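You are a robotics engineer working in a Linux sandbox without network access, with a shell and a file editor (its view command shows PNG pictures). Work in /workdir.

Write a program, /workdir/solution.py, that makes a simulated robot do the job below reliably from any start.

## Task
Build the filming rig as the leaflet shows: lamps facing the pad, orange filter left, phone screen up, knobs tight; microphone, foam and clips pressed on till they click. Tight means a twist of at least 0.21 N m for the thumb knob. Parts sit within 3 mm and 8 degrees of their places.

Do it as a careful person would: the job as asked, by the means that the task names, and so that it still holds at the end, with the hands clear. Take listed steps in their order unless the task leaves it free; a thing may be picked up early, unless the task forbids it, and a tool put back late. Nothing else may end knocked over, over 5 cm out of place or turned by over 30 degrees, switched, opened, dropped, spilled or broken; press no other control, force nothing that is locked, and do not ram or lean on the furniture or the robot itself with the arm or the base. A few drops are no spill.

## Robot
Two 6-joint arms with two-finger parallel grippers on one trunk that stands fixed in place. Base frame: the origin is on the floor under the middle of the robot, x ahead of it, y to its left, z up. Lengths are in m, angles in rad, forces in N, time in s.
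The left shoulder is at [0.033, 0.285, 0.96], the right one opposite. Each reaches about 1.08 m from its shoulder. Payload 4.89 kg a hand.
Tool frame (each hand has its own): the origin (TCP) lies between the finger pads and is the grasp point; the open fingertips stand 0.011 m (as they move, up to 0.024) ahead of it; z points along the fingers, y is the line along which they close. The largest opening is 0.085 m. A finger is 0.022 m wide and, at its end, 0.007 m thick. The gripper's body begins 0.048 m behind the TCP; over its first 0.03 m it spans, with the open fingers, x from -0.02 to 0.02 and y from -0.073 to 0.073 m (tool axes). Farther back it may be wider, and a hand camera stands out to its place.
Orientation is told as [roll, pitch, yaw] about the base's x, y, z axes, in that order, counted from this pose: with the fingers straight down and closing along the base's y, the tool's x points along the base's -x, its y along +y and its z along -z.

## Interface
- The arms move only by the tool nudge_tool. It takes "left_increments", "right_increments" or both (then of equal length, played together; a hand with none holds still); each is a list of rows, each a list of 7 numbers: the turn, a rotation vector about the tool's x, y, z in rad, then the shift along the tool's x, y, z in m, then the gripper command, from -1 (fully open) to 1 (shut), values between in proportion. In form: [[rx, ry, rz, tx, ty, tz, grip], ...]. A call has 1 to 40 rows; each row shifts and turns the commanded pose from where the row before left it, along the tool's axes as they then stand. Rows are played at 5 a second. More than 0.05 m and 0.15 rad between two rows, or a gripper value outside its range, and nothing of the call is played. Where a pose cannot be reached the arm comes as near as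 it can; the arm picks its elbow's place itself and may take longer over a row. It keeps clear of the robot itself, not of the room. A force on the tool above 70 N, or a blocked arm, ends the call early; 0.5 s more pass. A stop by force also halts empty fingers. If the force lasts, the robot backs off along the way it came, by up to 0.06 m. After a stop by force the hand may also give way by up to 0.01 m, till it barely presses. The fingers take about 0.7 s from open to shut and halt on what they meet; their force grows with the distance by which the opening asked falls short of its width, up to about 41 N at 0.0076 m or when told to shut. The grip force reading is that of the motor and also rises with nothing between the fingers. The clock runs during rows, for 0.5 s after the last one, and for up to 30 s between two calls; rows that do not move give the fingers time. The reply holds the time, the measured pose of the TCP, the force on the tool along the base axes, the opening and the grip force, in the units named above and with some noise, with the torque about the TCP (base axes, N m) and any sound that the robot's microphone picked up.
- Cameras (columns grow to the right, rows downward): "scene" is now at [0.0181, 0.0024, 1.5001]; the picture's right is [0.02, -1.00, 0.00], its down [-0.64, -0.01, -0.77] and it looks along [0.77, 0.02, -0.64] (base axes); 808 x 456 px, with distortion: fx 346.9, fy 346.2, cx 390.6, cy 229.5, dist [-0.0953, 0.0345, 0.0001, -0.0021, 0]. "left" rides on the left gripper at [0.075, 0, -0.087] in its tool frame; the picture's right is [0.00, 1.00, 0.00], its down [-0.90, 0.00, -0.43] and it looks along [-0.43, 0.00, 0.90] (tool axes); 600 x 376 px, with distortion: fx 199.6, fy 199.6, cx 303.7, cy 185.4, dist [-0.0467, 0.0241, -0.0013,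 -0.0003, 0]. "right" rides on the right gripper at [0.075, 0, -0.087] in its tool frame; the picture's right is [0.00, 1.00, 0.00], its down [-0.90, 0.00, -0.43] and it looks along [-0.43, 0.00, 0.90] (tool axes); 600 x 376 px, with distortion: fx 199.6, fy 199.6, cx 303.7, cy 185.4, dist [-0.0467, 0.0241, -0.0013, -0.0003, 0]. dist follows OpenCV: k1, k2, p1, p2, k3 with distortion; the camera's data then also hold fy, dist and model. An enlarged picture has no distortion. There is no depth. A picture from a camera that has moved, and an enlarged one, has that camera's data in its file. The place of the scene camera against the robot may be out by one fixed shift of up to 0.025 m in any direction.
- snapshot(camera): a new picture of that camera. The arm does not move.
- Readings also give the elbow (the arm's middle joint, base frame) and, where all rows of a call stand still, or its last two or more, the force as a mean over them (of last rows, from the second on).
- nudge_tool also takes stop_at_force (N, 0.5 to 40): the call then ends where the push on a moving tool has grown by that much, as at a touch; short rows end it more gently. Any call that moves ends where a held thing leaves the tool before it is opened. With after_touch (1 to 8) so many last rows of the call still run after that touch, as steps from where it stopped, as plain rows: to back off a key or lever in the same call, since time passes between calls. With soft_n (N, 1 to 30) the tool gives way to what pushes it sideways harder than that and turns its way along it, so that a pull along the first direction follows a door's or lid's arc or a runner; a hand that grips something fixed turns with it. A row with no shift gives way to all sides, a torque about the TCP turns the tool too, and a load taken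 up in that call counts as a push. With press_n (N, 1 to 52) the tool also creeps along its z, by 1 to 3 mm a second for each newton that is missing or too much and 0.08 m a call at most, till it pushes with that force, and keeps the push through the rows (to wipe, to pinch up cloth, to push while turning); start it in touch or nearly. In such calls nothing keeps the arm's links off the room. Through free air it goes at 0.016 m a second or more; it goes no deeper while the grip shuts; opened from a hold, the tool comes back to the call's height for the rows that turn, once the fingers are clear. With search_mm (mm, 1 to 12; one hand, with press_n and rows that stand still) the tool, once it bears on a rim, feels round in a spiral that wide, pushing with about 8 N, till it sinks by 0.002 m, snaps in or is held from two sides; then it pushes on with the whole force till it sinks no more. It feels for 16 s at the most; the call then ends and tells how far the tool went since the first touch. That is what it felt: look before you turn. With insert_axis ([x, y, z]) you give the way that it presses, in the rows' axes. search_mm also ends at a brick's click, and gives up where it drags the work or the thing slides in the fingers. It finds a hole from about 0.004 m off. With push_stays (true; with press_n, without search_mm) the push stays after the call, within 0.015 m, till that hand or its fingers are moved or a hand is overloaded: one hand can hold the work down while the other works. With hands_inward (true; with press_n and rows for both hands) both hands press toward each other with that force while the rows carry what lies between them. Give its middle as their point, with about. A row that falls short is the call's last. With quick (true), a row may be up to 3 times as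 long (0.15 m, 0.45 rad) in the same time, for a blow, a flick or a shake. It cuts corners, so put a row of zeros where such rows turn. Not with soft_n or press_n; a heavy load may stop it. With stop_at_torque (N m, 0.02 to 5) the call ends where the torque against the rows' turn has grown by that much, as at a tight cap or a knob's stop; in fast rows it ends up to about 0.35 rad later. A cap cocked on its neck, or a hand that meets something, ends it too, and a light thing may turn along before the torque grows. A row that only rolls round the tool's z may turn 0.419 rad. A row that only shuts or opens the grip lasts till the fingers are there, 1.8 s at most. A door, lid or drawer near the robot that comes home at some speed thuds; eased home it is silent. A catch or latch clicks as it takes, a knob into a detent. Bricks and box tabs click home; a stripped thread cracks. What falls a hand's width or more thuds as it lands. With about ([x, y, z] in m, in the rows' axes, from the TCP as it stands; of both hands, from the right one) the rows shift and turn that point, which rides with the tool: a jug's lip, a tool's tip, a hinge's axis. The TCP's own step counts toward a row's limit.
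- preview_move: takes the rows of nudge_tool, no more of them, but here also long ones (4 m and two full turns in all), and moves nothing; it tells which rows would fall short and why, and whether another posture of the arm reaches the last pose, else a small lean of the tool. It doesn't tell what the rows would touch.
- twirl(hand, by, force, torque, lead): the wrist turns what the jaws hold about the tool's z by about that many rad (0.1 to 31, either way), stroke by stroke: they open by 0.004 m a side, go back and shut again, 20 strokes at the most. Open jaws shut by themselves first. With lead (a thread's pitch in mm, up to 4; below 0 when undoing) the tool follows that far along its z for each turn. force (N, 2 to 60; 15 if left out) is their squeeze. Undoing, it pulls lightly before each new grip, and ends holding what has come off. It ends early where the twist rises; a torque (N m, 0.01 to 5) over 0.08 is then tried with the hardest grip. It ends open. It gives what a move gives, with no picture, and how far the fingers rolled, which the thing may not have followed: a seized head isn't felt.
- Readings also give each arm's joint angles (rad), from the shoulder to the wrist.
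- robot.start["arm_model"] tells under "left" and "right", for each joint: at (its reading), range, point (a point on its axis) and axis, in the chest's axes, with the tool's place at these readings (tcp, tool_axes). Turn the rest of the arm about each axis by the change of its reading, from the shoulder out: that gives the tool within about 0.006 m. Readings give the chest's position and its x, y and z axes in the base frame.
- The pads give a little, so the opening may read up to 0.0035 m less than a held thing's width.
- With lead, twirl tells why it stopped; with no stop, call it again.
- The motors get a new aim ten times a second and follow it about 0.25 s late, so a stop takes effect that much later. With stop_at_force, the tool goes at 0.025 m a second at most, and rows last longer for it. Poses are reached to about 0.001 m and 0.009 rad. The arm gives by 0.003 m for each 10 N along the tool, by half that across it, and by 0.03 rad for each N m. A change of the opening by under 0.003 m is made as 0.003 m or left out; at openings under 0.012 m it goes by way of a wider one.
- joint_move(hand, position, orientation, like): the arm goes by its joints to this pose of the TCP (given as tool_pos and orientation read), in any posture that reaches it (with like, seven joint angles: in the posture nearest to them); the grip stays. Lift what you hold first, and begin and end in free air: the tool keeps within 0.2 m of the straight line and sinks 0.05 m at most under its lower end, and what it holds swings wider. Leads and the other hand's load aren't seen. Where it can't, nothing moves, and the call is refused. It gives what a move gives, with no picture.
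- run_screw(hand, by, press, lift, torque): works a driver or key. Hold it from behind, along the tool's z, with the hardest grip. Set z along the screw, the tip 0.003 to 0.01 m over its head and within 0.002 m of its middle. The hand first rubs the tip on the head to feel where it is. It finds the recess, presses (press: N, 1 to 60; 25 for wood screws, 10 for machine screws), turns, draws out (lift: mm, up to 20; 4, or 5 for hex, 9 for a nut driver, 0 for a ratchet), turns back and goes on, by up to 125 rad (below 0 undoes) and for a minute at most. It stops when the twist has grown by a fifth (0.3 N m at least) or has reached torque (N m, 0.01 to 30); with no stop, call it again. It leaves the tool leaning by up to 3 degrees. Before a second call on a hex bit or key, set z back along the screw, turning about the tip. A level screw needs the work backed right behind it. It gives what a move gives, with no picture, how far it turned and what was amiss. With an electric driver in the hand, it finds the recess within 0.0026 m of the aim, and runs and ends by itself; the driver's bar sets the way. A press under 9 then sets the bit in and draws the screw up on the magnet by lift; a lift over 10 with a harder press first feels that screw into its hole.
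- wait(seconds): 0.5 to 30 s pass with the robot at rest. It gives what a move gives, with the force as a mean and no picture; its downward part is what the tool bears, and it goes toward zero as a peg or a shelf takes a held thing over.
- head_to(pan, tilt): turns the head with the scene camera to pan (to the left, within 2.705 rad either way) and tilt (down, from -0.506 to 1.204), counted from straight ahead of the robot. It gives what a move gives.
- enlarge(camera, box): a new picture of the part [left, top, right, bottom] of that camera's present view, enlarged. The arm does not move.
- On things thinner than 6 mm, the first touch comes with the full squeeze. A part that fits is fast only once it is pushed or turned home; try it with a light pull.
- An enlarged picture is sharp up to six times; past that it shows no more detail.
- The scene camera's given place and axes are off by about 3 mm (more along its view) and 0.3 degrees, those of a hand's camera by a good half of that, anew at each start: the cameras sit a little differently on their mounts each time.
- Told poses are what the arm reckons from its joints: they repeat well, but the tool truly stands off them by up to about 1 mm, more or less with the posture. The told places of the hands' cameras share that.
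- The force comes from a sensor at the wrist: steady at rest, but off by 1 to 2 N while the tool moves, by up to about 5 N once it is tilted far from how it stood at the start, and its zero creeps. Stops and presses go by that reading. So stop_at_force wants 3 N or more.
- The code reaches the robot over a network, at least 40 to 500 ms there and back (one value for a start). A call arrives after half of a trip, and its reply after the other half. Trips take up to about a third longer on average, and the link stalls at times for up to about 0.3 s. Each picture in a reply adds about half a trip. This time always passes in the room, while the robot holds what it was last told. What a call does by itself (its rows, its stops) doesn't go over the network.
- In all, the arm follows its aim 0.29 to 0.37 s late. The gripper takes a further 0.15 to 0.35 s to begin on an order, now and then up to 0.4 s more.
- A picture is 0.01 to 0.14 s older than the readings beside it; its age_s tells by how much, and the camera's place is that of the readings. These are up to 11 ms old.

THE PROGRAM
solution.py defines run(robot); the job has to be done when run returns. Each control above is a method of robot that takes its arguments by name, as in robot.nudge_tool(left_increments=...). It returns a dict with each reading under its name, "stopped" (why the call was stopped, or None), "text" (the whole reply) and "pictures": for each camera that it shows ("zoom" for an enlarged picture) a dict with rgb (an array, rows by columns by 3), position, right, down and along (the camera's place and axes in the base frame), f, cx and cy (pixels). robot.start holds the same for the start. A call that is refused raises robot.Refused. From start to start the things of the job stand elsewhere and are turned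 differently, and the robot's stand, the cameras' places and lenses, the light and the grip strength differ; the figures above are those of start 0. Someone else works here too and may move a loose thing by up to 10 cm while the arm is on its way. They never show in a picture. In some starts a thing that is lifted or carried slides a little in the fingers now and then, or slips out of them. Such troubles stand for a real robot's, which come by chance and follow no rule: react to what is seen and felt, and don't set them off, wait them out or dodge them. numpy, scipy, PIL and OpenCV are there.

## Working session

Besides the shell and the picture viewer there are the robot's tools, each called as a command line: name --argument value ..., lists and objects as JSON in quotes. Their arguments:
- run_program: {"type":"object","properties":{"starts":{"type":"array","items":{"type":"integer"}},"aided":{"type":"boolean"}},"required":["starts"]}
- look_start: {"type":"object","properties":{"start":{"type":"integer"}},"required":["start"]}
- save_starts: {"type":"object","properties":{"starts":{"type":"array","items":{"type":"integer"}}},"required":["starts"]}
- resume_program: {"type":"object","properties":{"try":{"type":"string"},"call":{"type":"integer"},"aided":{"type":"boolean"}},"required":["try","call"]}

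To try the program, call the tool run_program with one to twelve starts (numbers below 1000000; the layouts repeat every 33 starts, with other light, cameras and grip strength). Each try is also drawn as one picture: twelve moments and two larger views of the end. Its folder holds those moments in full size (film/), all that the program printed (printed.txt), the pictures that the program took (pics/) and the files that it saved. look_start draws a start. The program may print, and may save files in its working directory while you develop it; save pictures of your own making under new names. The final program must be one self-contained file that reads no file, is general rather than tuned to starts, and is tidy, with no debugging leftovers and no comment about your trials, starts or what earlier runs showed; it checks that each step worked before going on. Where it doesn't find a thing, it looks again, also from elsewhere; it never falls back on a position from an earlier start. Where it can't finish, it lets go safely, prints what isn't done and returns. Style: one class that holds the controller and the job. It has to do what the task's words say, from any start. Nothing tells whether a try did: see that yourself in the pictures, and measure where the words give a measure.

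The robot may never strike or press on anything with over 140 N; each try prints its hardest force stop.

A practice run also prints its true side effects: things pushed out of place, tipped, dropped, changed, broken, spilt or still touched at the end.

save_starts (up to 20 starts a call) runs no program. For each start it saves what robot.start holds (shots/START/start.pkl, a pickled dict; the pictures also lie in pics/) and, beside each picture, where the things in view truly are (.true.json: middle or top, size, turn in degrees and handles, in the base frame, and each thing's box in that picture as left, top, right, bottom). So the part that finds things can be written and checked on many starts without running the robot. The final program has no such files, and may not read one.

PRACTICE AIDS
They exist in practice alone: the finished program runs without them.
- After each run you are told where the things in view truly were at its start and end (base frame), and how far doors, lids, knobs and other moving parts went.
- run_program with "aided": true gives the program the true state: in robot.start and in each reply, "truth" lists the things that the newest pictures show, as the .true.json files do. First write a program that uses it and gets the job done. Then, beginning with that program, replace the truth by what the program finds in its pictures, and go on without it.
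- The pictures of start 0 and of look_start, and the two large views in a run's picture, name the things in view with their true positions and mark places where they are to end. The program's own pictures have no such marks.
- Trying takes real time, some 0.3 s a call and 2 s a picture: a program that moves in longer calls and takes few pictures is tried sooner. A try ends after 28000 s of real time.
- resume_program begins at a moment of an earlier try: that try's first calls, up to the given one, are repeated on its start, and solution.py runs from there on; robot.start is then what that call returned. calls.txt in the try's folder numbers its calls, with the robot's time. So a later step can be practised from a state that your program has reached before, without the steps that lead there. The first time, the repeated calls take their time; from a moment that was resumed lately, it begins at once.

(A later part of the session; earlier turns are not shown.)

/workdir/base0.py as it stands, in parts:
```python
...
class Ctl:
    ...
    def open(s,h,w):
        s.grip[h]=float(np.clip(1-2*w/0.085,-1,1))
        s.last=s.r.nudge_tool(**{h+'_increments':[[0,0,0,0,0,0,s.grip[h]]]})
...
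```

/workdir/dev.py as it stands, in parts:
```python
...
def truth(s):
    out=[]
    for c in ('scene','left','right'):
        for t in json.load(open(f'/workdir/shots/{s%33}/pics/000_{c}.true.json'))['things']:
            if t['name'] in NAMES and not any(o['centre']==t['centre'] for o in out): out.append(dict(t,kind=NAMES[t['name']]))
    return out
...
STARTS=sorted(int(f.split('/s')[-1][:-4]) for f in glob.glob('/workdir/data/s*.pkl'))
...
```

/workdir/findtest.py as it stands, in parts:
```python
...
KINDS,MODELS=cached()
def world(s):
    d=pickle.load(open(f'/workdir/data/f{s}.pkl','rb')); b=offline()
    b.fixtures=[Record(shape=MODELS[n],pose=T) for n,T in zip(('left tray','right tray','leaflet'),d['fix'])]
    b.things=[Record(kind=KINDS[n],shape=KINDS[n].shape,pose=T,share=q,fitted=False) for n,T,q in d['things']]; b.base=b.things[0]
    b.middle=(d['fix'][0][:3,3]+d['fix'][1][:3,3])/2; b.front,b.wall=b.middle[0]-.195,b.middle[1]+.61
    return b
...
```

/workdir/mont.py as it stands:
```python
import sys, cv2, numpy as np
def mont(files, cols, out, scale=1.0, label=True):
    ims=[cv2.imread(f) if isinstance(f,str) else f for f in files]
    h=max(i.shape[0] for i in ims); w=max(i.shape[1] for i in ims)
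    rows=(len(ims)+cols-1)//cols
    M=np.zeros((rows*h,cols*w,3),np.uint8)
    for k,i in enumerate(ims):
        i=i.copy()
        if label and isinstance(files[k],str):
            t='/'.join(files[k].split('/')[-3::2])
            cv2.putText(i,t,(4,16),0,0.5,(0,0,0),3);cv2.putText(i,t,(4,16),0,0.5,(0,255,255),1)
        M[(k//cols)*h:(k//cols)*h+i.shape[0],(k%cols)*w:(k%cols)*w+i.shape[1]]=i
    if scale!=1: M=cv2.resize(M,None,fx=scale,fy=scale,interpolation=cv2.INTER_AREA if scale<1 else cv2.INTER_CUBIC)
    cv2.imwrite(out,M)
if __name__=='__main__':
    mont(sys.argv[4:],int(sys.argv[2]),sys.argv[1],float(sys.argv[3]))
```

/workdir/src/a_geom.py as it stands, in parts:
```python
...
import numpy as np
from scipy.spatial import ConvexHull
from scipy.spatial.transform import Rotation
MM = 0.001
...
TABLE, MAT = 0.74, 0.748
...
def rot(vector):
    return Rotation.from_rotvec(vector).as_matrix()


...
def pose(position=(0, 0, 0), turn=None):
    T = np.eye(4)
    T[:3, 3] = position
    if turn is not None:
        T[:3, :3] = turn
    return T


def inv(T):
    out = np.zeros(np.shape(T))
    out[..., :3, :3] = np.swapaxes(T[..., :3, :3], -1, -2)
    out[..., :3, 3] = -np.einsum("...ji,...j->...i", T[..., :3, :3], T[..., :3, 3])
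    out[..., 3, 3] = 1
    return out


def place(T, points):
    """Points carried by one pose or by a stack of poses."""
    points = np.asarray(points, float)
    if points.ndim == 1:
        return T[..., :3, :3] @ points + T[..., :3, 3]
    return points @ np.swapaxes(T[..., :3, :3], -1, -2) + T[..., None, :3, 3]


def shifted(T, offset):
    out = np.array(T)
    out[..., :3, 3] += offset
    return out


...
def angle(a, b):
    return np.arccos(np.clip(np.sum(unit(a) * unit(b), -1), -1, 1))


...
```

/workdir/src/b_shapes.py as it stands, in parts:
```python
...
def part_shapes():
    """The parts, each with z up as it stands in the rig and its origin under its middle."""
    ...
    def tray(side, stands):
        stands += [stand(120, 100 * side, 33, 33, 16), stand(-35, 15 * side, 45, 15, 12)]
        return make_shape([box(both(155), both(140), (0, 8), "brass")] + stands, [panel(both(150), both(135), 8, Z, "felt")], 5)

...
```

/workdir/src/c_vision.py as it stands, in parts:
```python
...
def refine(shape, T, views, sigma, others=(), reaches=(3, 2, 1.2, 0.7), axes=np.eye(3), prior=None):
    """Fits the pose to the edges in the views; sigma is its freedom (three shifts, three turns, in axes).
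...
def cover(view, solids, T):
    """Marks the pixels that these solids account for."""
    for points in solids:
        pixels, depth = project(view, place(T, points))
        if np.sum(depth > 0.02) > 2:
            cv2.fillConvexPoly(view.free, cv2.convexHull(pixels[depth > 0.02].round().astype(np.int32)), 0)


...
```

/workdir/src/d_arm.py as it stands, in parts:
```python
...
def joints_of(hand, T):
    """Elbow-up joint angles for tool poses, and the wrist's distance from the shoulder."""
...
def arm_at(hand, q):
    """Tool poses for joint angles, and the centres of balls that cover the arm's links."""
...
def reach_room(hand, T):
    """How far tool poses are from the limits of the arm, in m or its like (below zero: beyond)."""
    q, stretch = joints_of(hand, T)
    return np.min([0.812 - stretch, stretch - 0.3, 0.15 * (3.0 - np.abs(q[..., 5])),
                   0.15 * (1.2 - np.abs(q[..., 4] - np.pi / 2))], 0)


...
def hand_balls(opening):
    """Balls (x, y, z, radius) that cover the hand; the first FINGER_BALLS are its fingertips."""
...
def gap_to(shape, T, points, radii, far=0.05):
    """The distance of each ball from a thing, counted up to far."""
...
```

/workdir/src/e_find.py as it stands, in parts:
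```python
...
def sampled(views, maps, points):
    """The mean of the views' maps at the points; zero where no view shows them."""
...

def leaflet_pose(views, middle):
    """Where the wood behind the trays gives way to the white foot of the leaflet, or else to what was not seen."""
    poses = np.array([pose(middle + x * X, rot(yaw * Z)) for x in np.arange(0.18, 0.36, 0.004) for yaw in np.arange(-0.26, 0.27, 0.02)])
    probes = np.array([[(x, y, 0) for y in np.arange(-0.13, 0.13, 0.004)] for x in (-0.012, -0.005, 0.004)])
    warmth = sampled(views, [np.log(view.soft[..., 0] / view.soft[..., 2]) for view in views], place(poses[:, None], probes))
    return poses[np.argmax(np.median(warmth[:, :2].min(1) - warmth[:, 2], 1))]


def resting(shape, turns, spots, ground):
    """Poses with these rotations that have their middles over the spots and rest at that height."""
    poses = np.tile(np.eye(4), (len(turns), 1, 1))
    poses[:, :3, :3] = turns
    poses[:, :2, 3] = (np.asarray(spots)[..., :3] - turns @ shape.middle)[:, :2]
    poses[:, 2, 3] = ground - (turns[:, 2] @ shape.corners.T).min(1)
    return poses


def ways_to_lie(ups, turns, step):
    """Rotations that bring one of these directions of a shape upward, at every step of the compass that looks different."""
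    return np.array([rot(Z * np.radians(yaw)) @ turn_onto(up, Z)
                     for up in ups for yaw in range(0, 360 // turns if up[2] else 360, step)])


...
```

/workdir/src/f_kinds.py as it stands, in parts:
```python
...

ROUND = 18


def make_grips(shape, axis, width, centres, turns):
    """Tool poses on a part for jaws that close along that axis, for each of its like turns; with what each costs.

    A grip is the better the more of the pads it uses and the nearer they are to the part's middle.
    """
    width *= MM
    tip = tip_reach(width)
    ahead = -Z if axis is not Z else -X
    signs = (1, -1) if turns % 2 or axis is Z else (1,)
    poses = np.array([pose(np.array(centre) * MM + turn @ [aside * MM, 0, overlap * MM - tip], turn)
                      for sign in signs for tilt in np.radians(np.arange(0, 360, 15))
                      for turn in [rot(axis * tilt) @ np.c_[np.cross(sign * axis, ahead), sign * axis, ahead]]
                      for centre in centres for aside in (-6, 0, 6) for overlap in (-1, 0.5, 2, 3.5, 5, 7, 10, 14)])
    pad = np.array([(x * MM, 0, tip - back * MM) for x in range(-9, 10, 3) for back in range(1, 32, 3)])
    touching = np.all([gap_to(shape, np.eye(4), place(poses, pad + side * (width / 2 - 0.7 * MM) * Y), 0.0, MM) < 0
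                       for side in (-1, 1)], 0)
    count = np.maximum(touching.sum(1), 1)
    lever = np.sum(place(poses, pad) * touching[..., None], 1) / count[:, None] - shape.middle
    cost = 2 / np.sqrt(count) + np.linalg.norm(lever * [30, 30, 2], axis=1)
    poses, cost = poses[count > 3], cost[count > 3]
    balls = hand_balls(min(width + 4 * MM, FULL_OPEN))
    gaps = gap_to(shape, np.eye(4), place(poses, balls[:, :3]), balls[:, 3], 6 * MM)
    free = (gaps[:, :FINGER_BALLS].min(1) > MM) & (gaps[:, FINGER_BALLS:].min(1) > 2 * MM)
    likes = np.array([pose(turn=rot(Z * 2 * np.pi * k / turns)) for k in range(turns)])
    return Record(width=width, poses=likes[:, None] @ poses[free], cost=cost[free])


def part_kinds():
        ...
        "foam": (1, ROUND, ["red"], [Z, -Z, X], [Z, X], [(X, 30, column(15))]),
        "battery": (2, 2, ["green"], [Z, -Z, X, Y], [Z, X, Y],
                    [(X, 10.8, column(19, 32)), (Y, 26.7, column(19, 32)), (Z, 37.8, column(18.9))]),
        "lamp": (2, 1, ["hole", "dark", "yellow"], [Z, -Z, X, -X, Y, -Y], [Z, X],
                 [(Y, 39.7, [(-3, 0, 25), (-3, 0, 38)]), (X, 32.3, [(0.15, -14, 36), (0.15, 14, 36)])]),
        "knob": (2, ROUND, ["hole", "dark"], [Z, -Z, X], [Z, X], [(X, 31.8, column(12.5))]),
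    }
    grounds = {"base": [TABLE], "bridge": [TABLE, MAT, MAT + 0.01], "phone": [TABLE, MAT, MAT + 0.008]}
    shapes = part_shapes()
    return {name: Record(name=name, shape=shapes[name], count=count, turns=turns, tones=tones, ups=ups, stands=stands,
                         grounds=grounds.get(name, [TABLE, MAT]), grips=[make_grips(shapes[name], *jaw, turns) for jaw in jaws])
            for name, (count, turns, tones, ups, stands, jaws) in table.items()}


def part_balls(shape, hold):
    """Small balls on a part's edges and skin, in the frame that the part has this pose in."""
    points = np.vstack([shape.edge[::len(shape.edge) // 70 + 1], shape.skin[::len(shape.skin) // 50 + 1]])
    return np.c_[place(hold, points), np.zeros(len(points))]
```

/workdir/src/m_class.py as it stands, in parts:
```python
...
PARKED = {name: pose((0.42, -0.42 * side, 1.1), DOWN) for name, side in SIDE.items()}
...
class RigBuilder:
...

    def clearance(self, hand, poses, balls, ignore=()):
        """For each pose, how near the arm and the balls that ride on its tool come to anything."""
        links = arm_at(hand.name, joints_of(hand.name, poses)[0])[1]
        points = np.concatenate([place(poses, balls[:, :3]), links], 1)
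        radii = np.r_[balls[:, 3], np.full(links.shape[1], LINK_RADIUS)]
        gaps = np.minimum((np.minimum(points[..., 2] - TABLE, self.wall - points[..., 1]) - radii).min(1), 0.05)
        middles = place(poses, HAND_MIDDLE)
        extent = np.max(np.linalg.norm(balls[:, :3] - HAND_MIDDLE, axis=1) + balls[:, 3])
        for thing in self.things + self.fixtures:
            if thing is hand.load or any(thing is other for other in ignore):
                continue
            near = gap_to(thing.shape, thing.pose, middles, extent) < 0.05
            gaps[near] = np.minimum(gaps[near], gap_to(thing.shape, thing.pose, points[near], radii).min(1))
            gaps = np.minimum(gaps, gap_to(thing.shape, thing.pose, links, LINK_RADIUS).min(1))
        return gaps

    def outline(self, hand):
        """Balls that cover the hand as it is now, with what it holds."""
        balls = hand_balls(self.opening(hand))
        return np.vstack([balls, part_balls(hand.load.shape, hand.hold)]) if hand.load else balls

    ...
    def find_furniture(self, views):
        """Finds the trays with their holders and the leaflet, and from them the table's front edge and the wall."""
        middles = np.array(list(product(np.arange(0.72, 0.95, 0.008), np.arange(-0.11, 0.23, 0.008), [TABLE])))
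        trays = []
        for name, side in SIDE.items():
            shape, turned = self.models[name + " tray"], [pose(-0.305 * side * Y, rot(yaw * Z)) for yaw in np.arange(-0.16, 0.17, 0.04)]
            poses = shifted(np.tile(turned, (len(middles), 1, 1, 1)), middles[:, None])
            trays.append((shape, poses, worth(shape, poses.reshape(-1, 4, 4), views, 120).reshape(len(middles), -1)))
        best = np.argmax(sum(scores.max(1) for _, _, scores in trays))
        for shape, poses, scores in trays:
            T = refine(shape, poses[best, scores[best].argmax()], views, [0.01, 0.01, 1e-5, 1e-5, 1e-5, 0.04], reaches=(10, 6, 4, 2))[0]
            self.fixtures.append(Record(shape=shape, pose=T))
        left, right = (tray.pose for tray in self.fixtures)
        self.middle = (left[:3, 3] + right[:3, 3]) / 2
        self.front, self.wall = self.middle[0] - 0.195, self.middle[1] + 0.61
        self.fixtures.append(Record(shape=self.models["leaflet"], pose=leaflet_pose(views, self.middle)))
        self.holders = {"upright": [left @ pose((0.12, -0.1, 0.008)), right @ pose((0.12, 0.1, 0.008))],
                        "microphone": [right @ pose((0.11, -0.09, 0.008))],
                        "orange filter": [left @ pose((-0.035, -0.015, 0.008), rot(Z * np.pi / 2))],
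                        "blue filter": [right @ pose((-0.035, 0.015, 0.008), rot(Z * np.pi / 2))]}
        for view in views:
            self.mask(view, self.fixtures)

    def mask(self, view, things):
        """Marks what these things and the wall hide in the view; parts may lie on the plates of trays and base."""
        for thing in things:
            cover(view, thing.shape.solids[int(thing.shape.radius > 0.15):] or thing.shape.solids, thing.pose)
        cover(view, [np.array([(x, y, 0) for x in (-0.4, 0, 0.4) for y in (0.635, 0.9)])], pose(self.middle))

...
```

View /workdir/tmp/a.png

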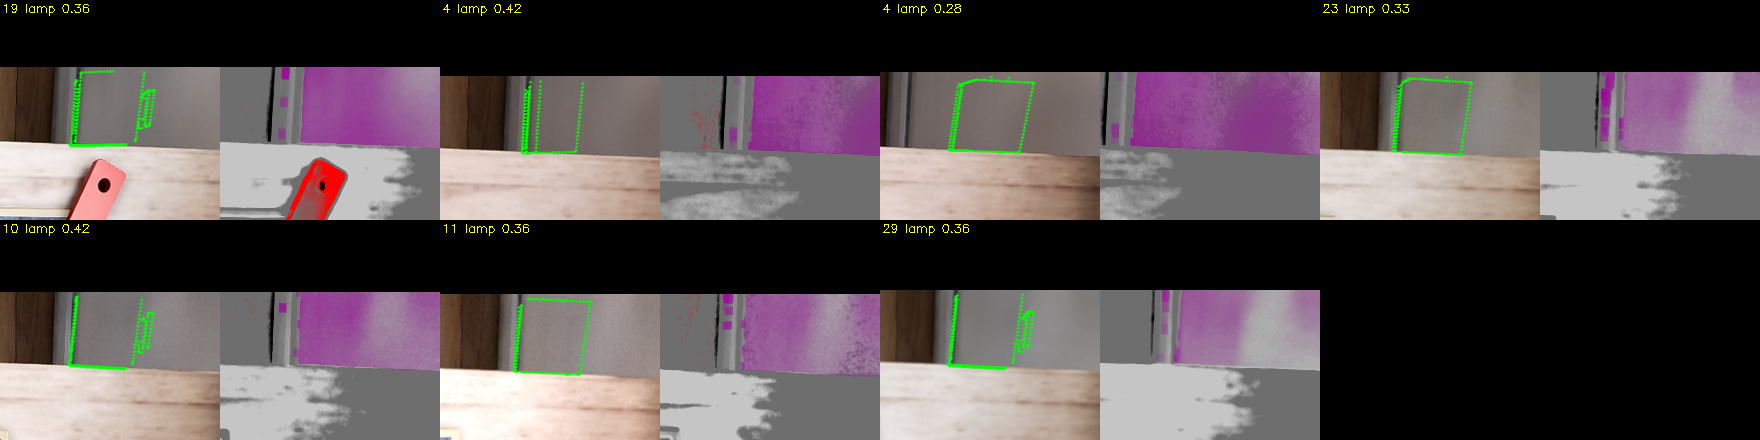

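```bash
cd /workdir; python - <<'E'
s=open('src/e_find.py').read()
a=s.index('def leaflet_pose'); b=s.index('def resting')
s=s[:a]+'''def wood_border(views, poses, wood, other):
    """How well each pose puts the one row of points on bare wood and their partners on something cooler."""
    warmth = sampled(views, [np.log(view.soft[..., 0] / view.soft[..., 2]) for view in views], place(poses, np.vstack([wood, other])))
    return np.clip(warmth[..., :len(wood)] - warmth[..., len(wood):], -0.05, 0.2).mean(-1)


def tray_poses(views):
    """The two trays, which stand a fixed way apart."""
    middles = np.array(list(product(np.arange(0.72, 0.95, 0.008), np.arange(-0.11, 0.23, 0.008), [TABLE])))
    border = np.array([p for a in np.linspace(-0.9, 0.9, 6) for s in (-1, 1) for p in ((a, s, 1), (s, a, 1))])
    poses = np.array([[pose(-0.305 * side * Y, rot(yaw * Z)) for yaw in np.arange(-0.16, 0.17, 0.04)] for side in SIDE.values()])
    poses = shifted(np.tile(poses, (len(middles), 1, 1, 1, 1)), middles[:, None, None])
    scores = wood_border(views, poses, border * [0.158, 0.143, 0.008], border * [0.142, 0.127, 0.008])
    best = scores.max(2).sum(1).argmax()
    return poses[best, [0, 1], scores[best].argmax(1)]


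def leaflet_pose(views, middle):
    """Where the wood behind the trays gives way to the white foot of the leaflet, or else to what was not seen."""
    poses = np.array([pose(middle + x * X, rot(yaw * Z)) for x in np.arange(0.19, 0.36, 0.004) for yaw in np.arange(-0.26, 0.27, 0.02)])
    foot = np.arange(-0.13, 0.13, 0.004)[:, None] * Y
    return poses[wood_border(views, poses, foot - 0.005 * X, foot + 0.003 * X).argmax()]


'''+s[b:]
open('src/e_find.py','w').write(s)
s=open('src/m_class.py').read()
a=s.index("        middles = np.array(list(product(np.arange(0.72"); b=s.index("        left, right = (tray.pose")
s=s[:a]+'''        for name, T in zip(SIDE, tray_poses(views)):
            shape = self.models[name + " tray"]
            T = refine(shape, T, views, [0.01, 0.01, 1e-5, 1e-5, 1e-5, 0.04], reaches=(8, 6, 4, 2))[0]
            self.fixtures.append(Record(shape=shape, pose=T))
'''+s[b:]
s=s.replace('''        cover(view, [np.array([(x, y, 0) for x in (-0.4, 0, 0.4) for y in (0.635, 0.9)])], pose(self.middle))''','''        cover(view, [np.array(list(product(xs, ys, [0]))) for xs, ys in (((-0.4, 0, 0.4), (0.635, 0.9)), ((-0.5, -0.2), (0.4, 0.9)))],
              pose(self.middle))''')
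open('src/m_class.py','w').write(s)
E
export OMP_NUM_THREADS=1 OPENBLAS_NUM_THREADS=1; python -c "import findtest"; (python findtest.py 0 4 7 10 11 13 & python findtest.py 15 19 21 23 26 29; wait); python - <<'E'
from findtest import *
for s in STARTS:
    b=world(s); print(s,(1000*b.middle[:2]).round(),(1000*(b.fixtures[0].pose[:2,3]-b.fixtures[1].pose[:2,3])).round(),(1000*(b.fixtures[2].pose[0,3]-b.middle[0])).round(),end='; ')
E
```

```text
0 t=34 bas 0.82, bri 0.79, pho 0.83, pad 0.59, ora 0.44, blu 0.52, upr 0.59, upr 0.58, mic 0.64, cli 0.86, cli 0.63 [!! e3 tilt 176/148 dy -1], foa 0.77 [!! e9 tilt 180/0 dy 0], bat 0.69, bat 0.65, lam 0.44, lam 0.37, kno 0.68, kno 0.52
15 t=37 bas 0.82, bri 0.77, pho 0.83, pad 0.57 [!! e5 tilt 12/0 dy -1], ora 0.34, blu 0.53, upr 0.50, upr 0.55, mic 0.61, cli 0.89, cli 0.80, foa 0.97, bat 0.70, bat 0.52, lam 0.47, lam 0.35, kno 0.69, kno 0.59
4 t=29 bas 0.73, bri 0.76, pho 0.75, pad 0.57, ora 0.34, blu 0.48 [!! e7 tilt 1/0 dy 0], upr 0.45, upr 0.43, mic 0.17 [!! e152 tilt 4/0 dy 0], cli 0.91, cli 0.59, foa 0.96, bat 0.62, bat 0.39, lam 0.37, lam 0.21, kno 0.71, kno 0.54
19 t=26 bas 0.87, bri 0.75, pho 0.78, pad 0.59, ora 0.62, blu 0.42, upr 0.46, upr 0.52, mic 0.56, cli 0.85, cli 0.83, foa 0.89, bat 0.71, bat 0.65, lam 0.42, lam 0.37, kno 0.68, kno 0.64
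21 t=21 bas 0.80, bri 0.84, pho 0.69, pad 0.52, ora 0.52, blu 0.44, upr 0.46, upr 0.51, mic 0.67, cli 0.80, cli 0.87, foa 0.74 [!! e8 tilt 180/0 dy 0], bat 0.62, bat 0.54, lam 0.50, lam 0.23 [!! e7 tilt 9/0 dy -1], kno 0.41, kno 0.40
7 t=23 bas 0.85, bri 0.79, pho 0.76, pad 0.62, ora 0.36, blu 0.47, upr 0.06 [!! e20 tilt 0/0 dy 0], upr 0.46, mic 0.59, cli 0.88, cli 0.74, foa 0.97, bat 0.68, bat 0.52, lam 0.52, lam 0.39, kno 0.65, kno 0.69
23 t=22 bas 0.85, bri 0.75, pho 0.69, pad 0.63, ora 0.34, blu 0.39, upr 0.52, upr 0.51, mic 0.64, cli 0.77, cli 0.68 [!! e11 tilt 169/7 dy 0], foa 0.92, bat 0.67, bat 0.42, lam 0.34, lam 0.26, kno 0.45, kno 0.42
10 t=22 bas 0.82, bri 0.73, pho 0.74, pad 0.62, ora 0.25, blu 0.49, upr 0.53, upr 0.45, mic 0.64, cli 0.88, cli 0.66, foa 0.96, bat 0.67, bat 0.64, lam 0.46, lam 0.31, kno 0.70, kno 0.49
26 t=21 bas 0.76, bri 0.79, pho 0.76 [!! e7 tilt 9/0 dy -0], pad 0.54 [!! e8 tilt 7/0 dy 0], ora 0.49, blu 0.64, upr 0.43, upr 0.52, mic 0.65, cli 0.84, cli 0.82, foa 0.93, bat 0.68, bat 0.68, lam 0.43, lam 0.37, kno 0.63, kno 0.57
11 t=22 bas 0.89, bri 0.81, pho 0.73, pad 0.61, ora 0.33, blu 0.42, upr 0.39, upr 0.49, mic 0.61, cli 0.90, cli 0.77, foa 0.74 [!! e8 tilt 180/0 dy 0], bat 0.57, bat 0.72, lam 0.39, lam 0.28, kno 0.61, kno 0.47 [!! e2 tilt 9/0 dy 0]
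29 t=20 bas 0.81, bri 0.71 [!! e1 tilt 0/10 dy -0], pho 0.74, pad 0.60, ora 0.24, blu 0.42, upr 0.50, upr 0.50, mic 0.72, cli 0.76, cli 0.76, foa 0.86, bat 0.62, bat 0.74, lam 0.42, lam 0.19, kno 0.67, kno 0.28
13 t=22 bas 0.82, bri 0.78, pho 0.70, pad 0.57, ora 0.41 [!! e7 tilt 0/0 dy 0], blu 0.33, upr 0.42, upr 0.57, mic 0.67, cli 0.86, cli 0.74 [!! e10 tilt 0/0 dy -0], foa 0.72 [!! e9 tilt 180/0 dy 0], bat 0.62, bat 0.45, lam 0.39, lam 0.30, kno 0.41, kno 0.41
0 [832.  60.] [ -1. 606.] 210.0; 4 [793. 111.] [  1. 608.] 210.0; 7 [785.  12.] [ -0. 611.] 230.0; 10 [783.  60.] [  1. 608.] 246.0; 11 [783.  65.] [ -0. 615.] 222.0; 13 [784. -30.] [  4. 606.] 258.0; 15 [793. 153.] [ -5. 611.] 234.0; 19 [785. 155.] [  0. 612.] 210.0; 21 [784. -46.] [  7. 608.] 214.0; 23 [781.  59.] [  1. 607.] 242.0; 26 [880. 154.] [ -2. 608.] 238.0; 29 [784.  58.] [ -2. 612.] 222.0; 
```

```bash
cd /workdir; python - <<'E'
s=open('src/e_find.py').read()
a=s.index('def tray_poses'); b=s.index('def leaflet_pose')
s=s[:a]+'''def tray_poses(views):
    """The two trays, which stand a fixed way apart."""
    border = np.array([p for a in np.linspace(-0.9, 0.9, 6) for s in (-1, 1) for p in ((a, s, 1), (s, a, 1))])
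    felt, middle = np.array([0.15, 0.135, 0.008]), np.array([0.83, 0.06, TABLE])
    for step, (rows, columns), turn in ((0.008, (14, 21), 0.04), (0.003, (6, 6), 0.015)):
        middles = middle + step * np.array(list(product(range(-rows, rows + 1), range(-columns, columns + 1), [0])))
        poses = np.array([[pose(-0.305 * side * Y, rot(yaw * Z)) for yaw in np.arange(-0.16, 0.17, turn)] for side in SIDE.values()])
        poses = shifted(np.tile(poses, (len(middles), 1, 1, 1, 1)), middles[:, None, None])
        scores = wood_border(views, poses, border * (felt + [step, step, 0]), border * (felt - [step, step, 0]))
        best = scores.max(2).sum(1).argmax()
        middle = middles[best]
    return poses[best, [0, 1], scores[best].argmax(1)]


'''+s[b:]
open('src/e_find.py','w').write(s)
s=open('src/m_class.py').read()
s=s.replace("[0.01, 0.01, 1e-5, 1e-5, 1e-5, 0.04], reaches=(8, 6, 4, 2))","[0.002, 0.002, 1e-5, 1e-5, 1e-5, 0.01])")
open('src/m_class.py','w').write(s)
E
export OMP_NUM_THREADS=1 OPENBLAS_NUM_THREADS=1; python -c "import findtest"; (python findtest.py 0 4 7 10 11 13 & python findtest.py 15 19 21 23 26 29; wait) | grep -o '^[0-9]*\|[a-z]* [0-9.]* \[[^]]*\]' | tr '\n' ' '; python - <<'E'
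from findtest import *
for s in STARTS:
    b=world(s); print(s,(1000*b.middle[:2]).round(),(1000*(b.fixtures[0].pose[:2,3]-b.fixtures[1].pose[:2,3])).round(),end='; ')
E
```

```text
15 bri 0.62 [!! e8 tilt 180/0 dy 0] ora 0.39 [!! e8 tilt 8/0 dy 0] foa 0.74 [!! e8 tilt 180/0 dy 0] 0 upr 0.28 [!! e9 tilt 1/0 dy 0] cli 0.66 [!! e6 tilt 180/148 dy 0] foa 0.77 [!! e9 tilt 180/0 dy 0] 19 foa 0.67 [!! e8 tilt 180/0 dy 0] 4 blu 0.25 [!! e10 tilt 1/0 dy 0] upr 0.22 [!! e22 tilt 1/0 dy 0] mic 0.22 [!! e155 tilt 10/0 dy 0] bat 0.41 [!! e1 tilt 2/0 dy 10] lam 0.52 [!! e215 tilt 88/0 dy 132] 21 foa 0.74 [!! e8 tilt 180/0 dy 0] 7 upr 0.03 [!! e29 tilt 0/0 dy 0] foa 0.75 [!! e8 tilt 180/0 dy 0] 23 cli 0.66 [!! e11 tilt 169/7 dy 0] 10 26 pho 0.76 [!! e6 tilt 7/0 dy -0] pad 0.55 [!! e7 tilt 7/0 dy 0] 11 bri 0.75 [!! e2 tilt 0/10 dy -0] foa 0.74 [!! e8 tilt 180/0 dy 0] kno 0.46 [!! e2 tilt 9/0 dy 0] 29 bri 0.66 [!! e5 tilt 0/10 dy -0] 13 upr 0.01 [!! e33 tilt 0/0 dy 0] foa 0.72 [!! e9 tilt 180/0 dy 0] 0 [830.  61.] [  2. 608.]; 4 [793. 111.] [  0. 610.]; 7 [781.  12.] [  1. 611.]; 10 [778.  60.] [  1. 610.]; 11 [782.  59.] [  1. 611.]; 13 [780. -25.] [  0. 610.]; 15 [795. 151.] [ -0. 608.]; 19 [782. 160.] [  0. 612.]; 21 [779. -42.] [  1. 609.]; 23 [781.  60.] [  1. 610.]; 26 [881. 156.] [ -2. 611.]; 29 [784.  54.] [ -0. 611.]; 
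```

```bash
cd /workdir; python - <<'E'
s=open('src/e_find.py').read()
a=s.index('def tray_poses'); b=s.index('def leaflet_pose')
s=s[:a]+'''def tray_pose(views, middle):
    """The pose of the tray of felt that lies somewhere around that middle."""
    border = np.array([p for a in np.linspace(-0.9, 0.9, 6) for s in (-1, 1) for p in ((a, s, 1), (s, a, 1))])
    felt = np.array([0.15, 0.135, 0.008])
    for step, (rows, columns), turn in ((0.008, (15, 21), 0.04), (0.003, (5, 5), 0.015)):
        offsets = step * np.array(list(product(range(-rows, rows + 1), range(-columns, columns + 1), [0])))
        poses = np.concatenate([shifted(np.tile(pose(middle, rot(yaw * Z)), (len(offsets), 1, 1)), offsets)
                                for yaw in np.arange(-0.16, 0.17, turn)])
        best = poses[wood_border(views, poses, border * (felt + [step, step, 0]), border * (felt - [step, step, 0])).argmax()]
        middle = best[:3, 3]
    return best


'''+s[b:]
open('src/e_find.py','w').write(s)
s=open('src/m_class.py').read()
s=s.replace('''        for name, T in zip(SIDE, tray_poses(views)):
            shape = self.models[name + " tray"]
''','''        for name, side in SIDE.items():
            shape, T = self.models[name + " tray"], tray_pose(views, np.array([0.83, 0.06 - 0.305 * side, TABLE]))
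''')
open('src/m_class.py','w').write(s)
E
export OMP_NUM_THREADS=1 OPENBLAS_NUM_THREADS=1; python -c "import findtest"; (python findtest.py 0 4 7 10 11 13 & python findtest.py 15 19 21 23 26 29; wait) | grep -o '^[0-9]*\|[a-z]* [0-9.]* \[[^]]*\]' | tr '\n' ' '; python - <<'E'
from findtest import *
for s in STARTS:
    b=world(s); print(s,(1000*b.middle[:2]).round(),(1000*(b.fixtures[0].pose[:2,3]-b.fixtures[1].pose[:2,3])).round(),end='; ')
E
```

```text
0 cli 0.66 [!! e6 tilt 180/148 dy 0] foa 0.76 [!! e8 tilt 180/0 dy 0] 15 foa 0.73 [!! e8 tilt 180/0 dy 0] 19 4 7 21 foa 0.74 [!! e8 tilt 180/0 dy 0] 10 23 lam 0.30 [!! e6 tilt 12/0 dy -0] 11 bri 0.71 [!! e2 tilt 0/10 dy -0] foa 0.73 [!! e8 tilt 180/0 dy 0] 26 bri 0.74 [!! e7 tilt 8/0 dy -1] 13 ora 0.59 [!! e7 tilt 0/0 dy 0] foa 0.71 [!! e9 tilt 180/0 dy 0] 29 bri 0.70 [!! e1 tilt 0/10 dy -0] 0 [830.  59.] [  3. 606.]; 4 [786. 111.] [ 14. 610.]; 7 [784.  16.] [  9. 621.]; 10 [780.  59.] [ -1. 607.]; 11 [782.  64.] [  0. 623.]; 13 [787. -30.] [ 12. 600.]; 15 [784. 147.] [-23. 601.]; 19 [781. 160.] [  2. 612.]; 21 [786. -42.] [ 10. 607.]; 23 [781.  60.] [  1. 610.]; 26 [880. 156.] [ -3. 611.]; 29 [784.  55.] [ -5. 621.]; 
```

```bash
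cd /workdir; python - <<'E'
s=open('src/f_kinds.py').read()
s=s.replace('''    return Record(width=width, poses=likes[:, None] @ poses[free], cost=cost[free])
''','''    return likes[:, None] @ poses[free], np.full(free.sum(), width), cost[free]
''')
a=s.index("    shapes = part_shapes()"); b=s.index("def part_balls")
s=s[:a]+'''    shapes, kinds = part_shapes(), {}
    for name, (count, turns, tones, ups, stands, jaws) in table.items():
        grips, widths, costs = zip(*[make_grips(shapes[name], *jaw, turns) for jaw in jaws])
        kinds[name] = Record(name=name, shape=shapes[name], count=count, turns=turns, tones=tones, ups=ups, stands=stands,
                             grounds=grounds.get(name, [TABLE, MAT]), grips=np.concatenate(grips, 1),
                             widths=np.concatenate(widths), costs=np.concatenate(costs))
    return kinds


def leaflet_steps():
    """The leaflet's steps; each is a list of places that may be filled in any order.

    A place has the kind of its part, the place that it is built on, its pose there,
    and the way from that pose to where the part is free.
    """
    def spot(name, kind, host, at, way, yaw=0):
        return Record(name=name, kind=kind, host=host, at=pose(np.array(at) * MM, rot(Z * yaw)), way=np.array(way) * MM, part=None)

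    sides = SIDE.items()
    base = spot("base", "base", None, (0, 0, 0), (0, 0, 0))
    microphone = spot("microphone", "microphone", base, (*RING_AT, 10), (0, 0, 15))
    lamps = [spot(f"{side} lamp", "lamp", base, (s * SHOE_AT[0], SHOE_AT[1], 8), (0, -24, 0), np.pi * (s > 0)) for side, s in sides]
    uprights = [spot(f"{side} upright", "upright", base, (s * SOCKET_AT[0], SOCKET_AT[1], 8), (0, 0, 31.5)) for side, s in sides]
    bridge = spot("bridge", "bridge", base, (0, SOCKET_AT[1], 157.7), (0, 0, 22))
    return [[base], [spot("pad", "pad", base, (*PAD_AT, 8), (0, 0, 4))], [microphone],
            [spot("foam", "foam", microphone, (0, 0, 70), (0, 0, 18))], lamps,
            [spot(f"{side} battery", "battery", lamp, (-6, 0, 23), (0, 0, 26)) for side, lamp in zip(SIDE, lamps)],
            [spot(kind, kind, lamp, (12.15, 0, 12), (0, 0, 37)) for kind, lamp in zip(("orange filter", "blue filter"), lamps)],
            uprights, [bridge],
            [spot(f"{side} knob", "knob", upright, (0, 0, 157.2), (0, 0, 14.5)) for side, upright in zip(SIDE, uprights)],
            [spot("phone", "phone", bridge, (0, 0, 7.5), (0, 0, 5))],
            [spot(f"{side} clip", "clip", bridge, (40 * s, 0, 3.3), (0, 0, 13.5)) for side, s in sides]]


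'''+s[b:]
s+='''

def ease(hand, kind, T, ways):
    """What each grip on a part at that pose costs that hand, as far as reach and tilt tell; the hand must also go these ways."""
    tools = T @ kind.grips
    costs = np.full(tools.shape[:2], np.inf)
    upper = tools[..., 2, 2] < -0.3
    room = np.min([reach_room(hand, shifted(tools[upper], way)) for way in ways], 0)
    tilt = np.arccos(np.clip(-tools[upper][:, 2, 2], -1, 1))
    costs[upper] = np.where(room > 0.002, 0.7 * tilt ** 2 + 0.3 * np.clip(1 - room / 0.025, 0, 1), np.inf)
    return costs + kind.costs / 2


def cheapest(costs, extra, goal):
    """The cheapest chain of moves from state 0 to the goal state, given the costs by hand, state and grip.

    Gives its cost and its moves as (hand, grip, from, to).
    """
    left = np.where(np.arange(costs.shape[1]) == goal, 0, np.inf)
    for _ in range(3):
        held = (costs + left[:, None]).min(1)
        left = np.minimum(left, (costs + held[:, None]).min((0, 2)) + extra)
    moves, state = [], 0
    while state != goal and left[0] < np.inf:
        hand, grip = np.unravel_index((costs[:, state] + (costs + left[:, None]).min(1)).argmin(), costs[:, 0].shape)
        moves.append((hand, grip, state, (costs[hand, :, grip] + left).argmin()))
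        state = moves[-1][3]
    return left[0], moves
'''
open('src/f_kinds.py','w').write(s)

s=open('src/m_class.py').read()
a=s.index("    def clearance("); b=s.index("    def outline(")
s=s[:a]+'''    def obstacles(self, without=None):
        return [thing for thing in self.things + self.fixtures if thing is not without and thing.pose is not None]

    def clearance(self, hand, poses, balls, obstacles=None, far=0.03):
        """For each pose, how near the arm and the balls that ride on its tool come to anything, counted up to far."""
        links = arm_at(hand.name, joints_of(hand.name, poses)[0])[1]
        points = np.concatenate([place(poses, balls[:, :3]), links], 1)
        radii = np.r_[balls[:, 3], np.full(links.shape[1], LINK_RADIUS)]
        gaps = np.minimum((np.minimum(points[..., 2] - TABLE, self.wall - points[..., 1]) - radii).min(1), far)
        lows, highs = (points - radii[:, None]).min(1) - far, (points + radii[:, None]).max(1) + far
        for thing in self.obstacles(hand.load) if obstacles is None else obstacles:
            corners = place(thing.pose, thing.shape.corners)
            near = (lows < corners.max(0)).all(1) & (highs > corners.min(0)).all(1) & (gaps > -0.005)
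            gaps[near] = np.minimum(gaps[near], gap_to(thing.shape, thing.pose, points[near], radii, far).min(1))
        return gaps

'''+s[b:]
open('src/m_class.py','w').write(s)
open('src/n_plan.py','w').write('''
    # ------------------------------------------------------------ planning

    def jaw_room(self, hand, thing, T, tools, gap):
        """How near the hand, that far open, comes to anything on its way to these grips on a part at that pose."""
        poses = np.concatenate([tools @ pose(-back * Z) for back in (0, 0.012, 0.025, APPROACH)])
        obstacles = self.obstacles(thing) + [Record(shape=thing.shape, pose=T)]
        return self.clearance(hand, poses, hand_balls(min(gap, FULL_OPEN)), obstacles, 5 * MM).reshape(4, -1).min(0)

    def crowding(self, hand, thing, state, tools, width):
        """What the nearness of other things adds to the cost of these grips."""
        poses = np.concatenate([shifted(tools, way) for way in state.ways])
        shut = self.clearance(hand, poses, hand_balls(width), self.obstacles(thing), 5 * MM).reshape(len(state.ways), -1).min(0)
        narrow, wide = (self.jaw_room(hand, thing, state.pose, tools, width + 2 * margin) for margin in (state.margin, 7 * MM))
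        reached = reach_room(hand.name, tools @ pose(-APPROACH * Z)) > 0.002
        costs = 0.25 * np.clip(1 - shut / (4 * MM), 0, 1) + 0.25 * np.clip(1 - np.minimum(wide, shut + MM) / (2 * MM), 0, 1)
        return np.where(reached & (np.minimum(shut, narrow) > 0.9 * MM), costs, np.inf)

    def parking(self, thing, barred=()):
        """Poses in which the part could be set down on free ground, each with what it costs."""
        grid = np.array(list(product(np.arange(self.front + 0.05, self.middle[0] + 0.14, 0.01),
                                     self.middle[1] + np.arange(-0.52, 0.53, 0.01), [TABLE])))
        size, level = min(thing.shape.radius, 0.06), np.ones(len(grid), bool)
        for tray in self.fixtures[:2]:
            inside = (tray.shape.high - np.abs(place(inv(tray.pose), grid)))[:, :2].min(1)
            grid[inside > 0, 2], level = MAT, level & (np.abs(inside) > 0.8 * size + 0.005)
        points = np.vstack([place(other.pose, np.vstack([other.shape.edge, other.shape.skin]))
                            for other in self.obstacles(thing) + list(barred)])
        room = cKDTree(points[points[:, 2] > MAT + 0.5 * MM, :2]).query(grid[:, :2])[0] - size
        for other in [self.base] + list(barred):
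            level &= (np.abs(place(inv(other.pose), grid)) > other.shape.high + size + 0.01)[:, :2].any(1)
        costs = (10 * np.clip(0.055 - room, 0, 1) + 0.5 * np.linalg.norm(grid - thing.pose[:3, 3], axis=1)
                 + 0.7 * (grid[:, 0] - self.front))
        costs[~level | (room < 0.012)] = np.inf
        turns, found = ways_to_lie(thing.kind.stands, thing.kind.turns, 30), []
        while len(turns) and costs.min() < np.inf and len(found) < 7 * len(turns):
            spot = grid[costs.argmin()]
            for T in resting(thing.shape, turns, spot, spot[2]):
                crowded = self.clearance(self.hands["left"], PARKED["left"][None], part_balls(thing.shape, inv(PARKED["left"]) @ shifted(T, 4 * MM * Z)),
                                         self.obstacles(thing))[0] < 3 * MM if size < thing.shape.radius else False
                found.append((T, np.inf if crowded else costs.min()))
            costs[np.linalg.norm((grid - spot) * [0.7, 1, 0], axis=1) < 0.1] = np.inf
        return found

    def plan(self, thing, goal, way, parking=()):
        """The cheapest chain of moves that takes the part to the goal, which it enters against that way.

        Gives its cost and its first move, or None for that if there is none.
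        """
        kind, hands = thing.kind, list(self.hands.values())
        lifted = [0 * Z, LIFT * Z]
        states = [Record(pose=thing.pose, ways=lifted, margin=3.5 * MM, extra=0.0),
                  Record(pose=goal, ways=[0 * Z, way / 2, way, way + HOVER * Z], margin=2 * MM, extra=0.0)]
        states += [Record(pose=T, ways=lifted, margin=3.5 * MM, extra=REGRIP + cost) for T, cost in parking if cost < np.inf]
        costs = np.array([[ease(hand.name, kind, state.pose, state.ways[::len(state.ways) - 1]) for state in states] for hand in hands], np.float32)
        for k, state in enumerate(states):
            if k == 0 or k > 1 and k < 2 + len(parking):
                costs[:, k] += headroom(kind, state.pose)
        best, checked = costs.min(2), np.zeros(costs.shape, bool)
        for _ in range(400):
            cost, moves = cheapest(best, np.array([state.extra for state in states]) + 1e-3, 1)
            open_ends = [(h, a, b) for h, g, *ends in moves for a, b in (ends, ends[::-1]) if not checked[h, a, costs[h, a, :, g].argmin(), g]]
            if not open_ends:
                break
            for h, a, b in open_ends:
                promise = np.where(checked[h, a], np.inf, costs[h, a] + best[h, b])
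                likes, grips = np.unravel_index(np.argsort(promise, None)[:min(80, np.isfinite(promise).sum())], promise.shape)
                for width in np.unique(kind.widths[grips]):
                    like, grip = likes[kind.widths[grips] == width], grips[kind.widths[grips] == width]
                    costs[h, a, like, grip] += self.crowding(hands[h], thing, states[a], states[a].pose @ kind.grips[like, grip], width)
                checked[h, a, likes, grips], best[h, a] = True, costs[h, a].min(0)
        if open_ends or not moves:
            return np.inf, None
        h, grip, _, end = moves[0]
        take, leave = (kind.grips[costs[h, k, :, grip].argmin(), grip] for k in (0, end))
        return cost, Record(hand=hands[h], grip=take, width=kind.widths[grip], last=end == 1,
                            target=states[end].pose @ leave @ inv(take), count=len(moves))
''')
s=open('src/f_kinds.py').read()
s=s.replace('''def cheapest(''','''def headroom(kind, T):
    """No cost for the grips that keep the hand above the ground that a part at that pose lies on; else no end of it."""
    tools, ground = T @ kind.grips, place(T, kind.shape.corners)[:, 2].min()
    costs = np.zeros(tools.shape[:2])
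    for width in np.unique(kind.widths):
        balls, rows = hand_balls(width), tools[:, kind.widths == width, 2]
        lowest = (rows[..., :3] @ balls[:, :3].T - balls[:, 3]).min(-1) + rows[..., 3]
        costs[:, kind.widths == width] = np.where(lowest > ground + 0.9 * MM, 0, np.inf)
    return costs


def cheapest(''').replace("ROUND = 18\n","ROUND = 18\nAPPROACH, LIFT, HOVER = 0.045, 0.03, 0.006\nREGRIP = 1.0\n")
open('src/f_kinds.py','w').write(s)
s=open('src/a_geom.py').read()
s=s.replace("import ConvexHull","import ConvexHull, cKDTree")
open('src/a_geom.py','w').write(s)
E
cat > plantest.py <<'E'
from findtest import *
from itertools import permutations
def fixfoam(b,s):
    for t in b.things:
        if t.kind.name=='foam' and t.pose[2,2]<-.8 and [x for x in truth(s) if x['kind']=='foam'][0]['tilt']<60:
            c=place(t.pose,t.shape.middle); t.pose=resting(t.shape,(t.pose[:3,:3]@rot(X*np.pi))[None],c,MAT)[0]
def desc(b,t,m):
    a,c=t.pose@m.grip,m.target@m.grip
    return '%s%d/%d%s'%(m.hand.name[0].upper(),np.degrees(angle(a[:3,2],-Z)),np.degrees(angle(c[:3,2],-Z)),'' if m.last else '>')
if __name__=='__main__':
  for s in map(int,sys.argv[1:]):
    b=world(s); fixfoam(b,s); steps=leaflet_steps(); steps[0][0].part=b.base; txt=[]; t0=time.time()
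    for step in steps[1:]:
        for sp in sorted(step,key=lambda sp:-(sp.host.part.pose@sp.at)[1,3]):
            t=max([t for t in b.things if t.kind.name==sp.kind and not t.fitted],key=lambda t:t.pose[1,3])
            H=sp.host.part.pose; goal=H@sp.at; way=H[:3,:3]@sp.way; d=''
            for k in range(4):
                c,m=b.plan(t,goal,way)
                if c>2: c,m=b.plan(t,goal,way,b.parking(t))
                if m is None: d+='FAIL'; break
                d+=desc(b,t,m); t.pose=m.target
                if m.last: break
            t.pose=goal; t.fitted=True; sp.part=t; txt.append('%s %s'%(sp.kind[:3],d))
    print(s,'%.0fs'%(time.time()-t0),(b.base.pose[:2,3]*100).round(),np.degrees(np.arctan2(b.base.pose[1,0],b.base.pose[0,0])).round(),' '.join(txt),flush=True)
E
export OMP_NUM_THREADS=1 OPENBLAS_NUM_THREADS=1; python -c "import findtest"; (python plantest.py 0 4 7 10 11 13 & python plantest.py 15 19 21 23 26 29; wait)
```

```text
15 3s [80. 14.] 175.0 pad L0/0 mic R0/0 foa L0/0 lam L0/0 lam L0/0 bat L0/0 bat L0/0 blu L0/0 ora L0/0 upr L0/0 upr L30/29 bri L0/0 kno L0/0 kno L14/14 pho R14/14 cli L0/0 cli R14/14
0 5s [82.  6.] -90.0 pad L0/0 mic R14/14 foa R15/14 lam L0/0 lam L0/0 bat L0/0 bat R56/29 ora L0/0 blu R1/0 upr L14/14 upr R14/14 bri L0/0 kno L0/0 kno R0/0 pho R29/29 cli L45/45>R44/44 cli R14/14
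4 3s [80. 11.] -90.0 pad L0/0 mic R14/14 foa L34/44 lam R44/44 lam L5/0 bat L0/0 bat L3/0 ora L0/0 blu R0/0 upr L0/0 upr R14/14 bri L8/0 kno L0/0 kno L15/14 pho R29/30 cli L15/14 cli L0/0
19 6s [81. 16.] -90.0 pad FAIL mic R14/15 foa L0/0 lam L0/0 lam L45/45>L0/0 bat L0/0 bat R59/29 ora L0/0 blu L0/0 upr L0/0 upr R14/15 bri L0/0 kno L0/0 kno L0/0 pho L15/14 cli L16/14 cli R29/29
7 5s [78. -1.] -169.0 pad L0/0 mic R0/0 foa R0/0 lam L45/45 lam L44/44 bat R45/44 bat R43/45>R0/0 ora L0/0 blu R0/0 upr L14/14 upr R0/0 bri L0/0 kno R9/14 kno L0/0 pho R0/0 cli L14/14 cli R0/0
10 3s [76.  8.] 24.0 pad L0/0 mic R14/14 foa R14/29 lam L0/0 lam L44/44 bat L0/0 bat L0/0 blu L15/14 ora L0/0 upr L0/0 upr R14/14 bri L0/0 kno L6/0 kno R0/0 pho R0/0 cli L0/0 cli R0/0
21 11s [76. -4.] -14.0 pad L1/0 mic R0/0 foa R0/0 lam L0/0 lam R0/0 bat L1/0 bat R44/44>R44/44 ora L0/0 blu R0/0 upr L14/14 upr R14/14 bri L0/0 kno L0/0 kno R7/14 pho R0/0 cli L5/0 cli R0/0
11 8s [76.  4.] 9.0 pad L0/0 mic R14/14 foa R14/14 lam L44/44 lam L0/0 bat L45/45>L0/0 bat R0/0 blu R1/0 ora L0/0 upr L0/0 upr R15/14 bri L0/0 kno L3/0 kno L3/0 pho R0/0 cli L9/0 cli R0/0
23 6s [80.  6.] -2.0 pad L0/0 mic R14/15 foa L45/44 lam L11/0 lam L45/45>L14/15 bat L0/0 bat L14/15 ora L0/0 blu R14/14 upr L0/0 upr R29/30 bri L0/0 kno L3/0 kno L14/15 pho R14/15 cli L0/0 cli R14/15
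13 3s [79. -3.] -156.0 pad L0/0 mic R0/0 foa R0/0 lam L0/0 lam R4/0 bat L18/14 bat R0/0 ora L0/0 blu R2/0 upr L28/29 upr R0/0 bri L15/14 kno R12/14 kno R5/0 pho R0/0 cli L14/14 cli R7/0
26 9s [91. 16.] -85.0 pad L0/0 mic R44/45 foa R45/45 lam L0/0 lam L0/0 bat L30/59>L0/0 bat L45/45>L0/0 ora L0/0 blu R14/15 upr L14/15 upr R29/30 bri L19/15 kno L14/15 kno L29/30 pho L44/45 cli L15/15 cli L30/30
29 14s [78.  4.] 4.0 pad L0/0 mic R14/14 foa R36/31>R45/44 lam L11/14 lam L4/0 bat L15/14 bat R0/0 blu R14/15 ora L0/0 upr L14/14 upr R14/14 bri L0/0 kno L14/14 kno R52/31>R45/44 pho R0/0 cli L3/0 cli L8/0
```

```bash
cd /workdir; export OMP_NUM_THREADS=1 OPENBLAS_NUM_THREADS=1; python - <<'E'
from findtest import *
for name,hand in (('pad','left'),('bridge','left'),('phone','right')):
  K=KINDS[name]; out=[]
  for s in range(33):
    t=[x for x in truth(s) if x['kind']==name]
    if not t: continue
    t=t[0]; T=pose(np.array(t['centre'])-[0,0,K.shape.middle[2]],rot(Z*np.radians(t['yaw'])))
    tools=T@K.grips; ok=(headroom(K,T)==0)&(tools[...,2,2]<-.5)
    r=reach_room(hand,tools[ok]).max(); c=(ease(hand,K,T,[0*Z,LIFT*Z])+headroom(K,T)).min()
    if c>.6: out.append((s,t['centre'][:2],t['yaw'],round(r,3),round(c,2)))
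  print(name,out)
print([(s,[x for x in truth(s) if x['kind']=='base'][0]['centre'][:2],[x for x in truth(s) if x['kind']=='base'][0]['yaw']) for s in range(33) if [x for x in truth(s) if x['kind']=='base'][0]['centre'][0]>.83])
b=world(19); t=b.things[3]; print(t.pose,b.wall)
E
```

```text
pad []
bridge []
phone []
[(1, [0.86, 0.01], -90.0), (5, [0.838, 0.083], 165.0), (14, [0.846, 0.063], -89.0), (26, [0.911, 0.163], -86.0), (31, [0.856, 0.186], -175.0), (32, [0.832, 0.036], -1.0)]
[[ 0.98 -0.2   0.05  0.92]
 [ 0.2   0.98 -0.04  0.57]
 [-0.04  0.05  1.    0.74]
 [ 0.    0.    0.    1.  ]] 0.7697536353664708
```

```bash
cd /workdir; export OMP_NUM_THREADS=1 OPENBLAS_NUM_THREADS=1; python - <<'E'
from findtest import *
b=world(19); t=b.things[3]; K=t.kind; h=b.hands['left']
print([x for x in truth(19) if x['kind']=='pad'])
c=ease('left',K,t.pose,[0*Z,LIFT*Z])+headroom(K,t.pose)
idx=np.argwhere(np.isfinite(c)); tools=t.pose@K.grips[idx[:,0],idx[:,1]]; print(len(idx))
tilt=np.degrees(np.arctan2(tools[:,1,2],-tools[:,2,2])).round()
for a in np.unique(tilt):
    m=tilt==a; w=K.widths[0]
    print(a,m.sum(),'reach',reach_room('left',tools[m]).max().round(3),reach_room('left',tools[m]@pose(-APPROACH*Z)).max().round(3),'wall/table',1000*b.clearance(h,tools[m],hand_balls(w),[]).max().round(4),'all',1000*b.clearance(h,tools[m],hand_balls(w),b.obstacles(t)).max().round(4),1000*b.jaw_room(h,t,t.pose,tools[m],w+.007).max().round(4))
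E
```

```text
[{'name': 'linen stage pad', 'centre': [0.917, 0.565, 0.754], 'size': [0.058, 0.11, 0.013], 'yaw': 10.0, 'tilt': 0, 'foot_top_z': [0.748, 0.761], 'box': [273, 201, 304, 212], 'kind': 'pad'}]
201
-57.0 9 reach 0.012 0.001 wall/table -143.9 all -143.9 -176.3
-42.0 18 reach 0.027 0.018 wall/table -106.30000000000001 all -106.30000000000001 -131.6
-27.0 26 reach 0.035 0.028 wall/table -60.400000000000006 all -60.400000000000006 -77.60000000000001
-13.0 34 reach 0.038 0.032 wall/table -9.2 all -9.2 -17.4
2.0 36 reach 0.038 0.031 wall/table 10.9 all 0.1 -1.7
17.0 30 reach 0.034 0.027 wall/table 9.9 all 0.3 -1.6
32.0 24 reach 0.027 0.019 wall/table 8.8 all 0.2 -1.5
47.0 18 reach 0.017 0.007 wall/table 7.8 all -34.2 -34.2
62.0 6 reach 0.005 -0.009 wall/table 6.3 all -40.4 -40.4
```

```bash
cd /workdir; head -8 runs/011_start4/calls.txt; tail -3 runs/011_start4/calls.txt; ls runs/011_start4; cat runs/011_start4/printed.txt | head; python - <<'E'
import pickle,cv2,numpy as np
from mont import mont
d=pickle.load(open('data/s4.pkl','rb')); g=pickle.load(open('tmp/grip.pkl','rb'))
print(type(g), len(g))
ims=[p['rgb'][...,::-1] for h in('left','right') for p in d[h]['pics']]+[cv2.imread('start0/pics/000_left.png'),cv2.imread('start0/pics/000_right.png')]
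mont(ims,3,'tmp/a.png')
E
```

```text
1 3.5 s nudge_tool
2 5.6 s nudge_tool
3 6.7 s nudge_tool
4 8.0 s nudge_tool
5 8.2 s enlarge
6 10.2 s nudge_tool
7 11.4 s nudge_tool
8 11.7 s enlarge
47 81.5 s enlarge
48 84.1 s nudge_tool
49 84.3 s enlarge
calls.txt
film
film.png
pics
printed.txt
solution.py
<class 'list'> 7
```

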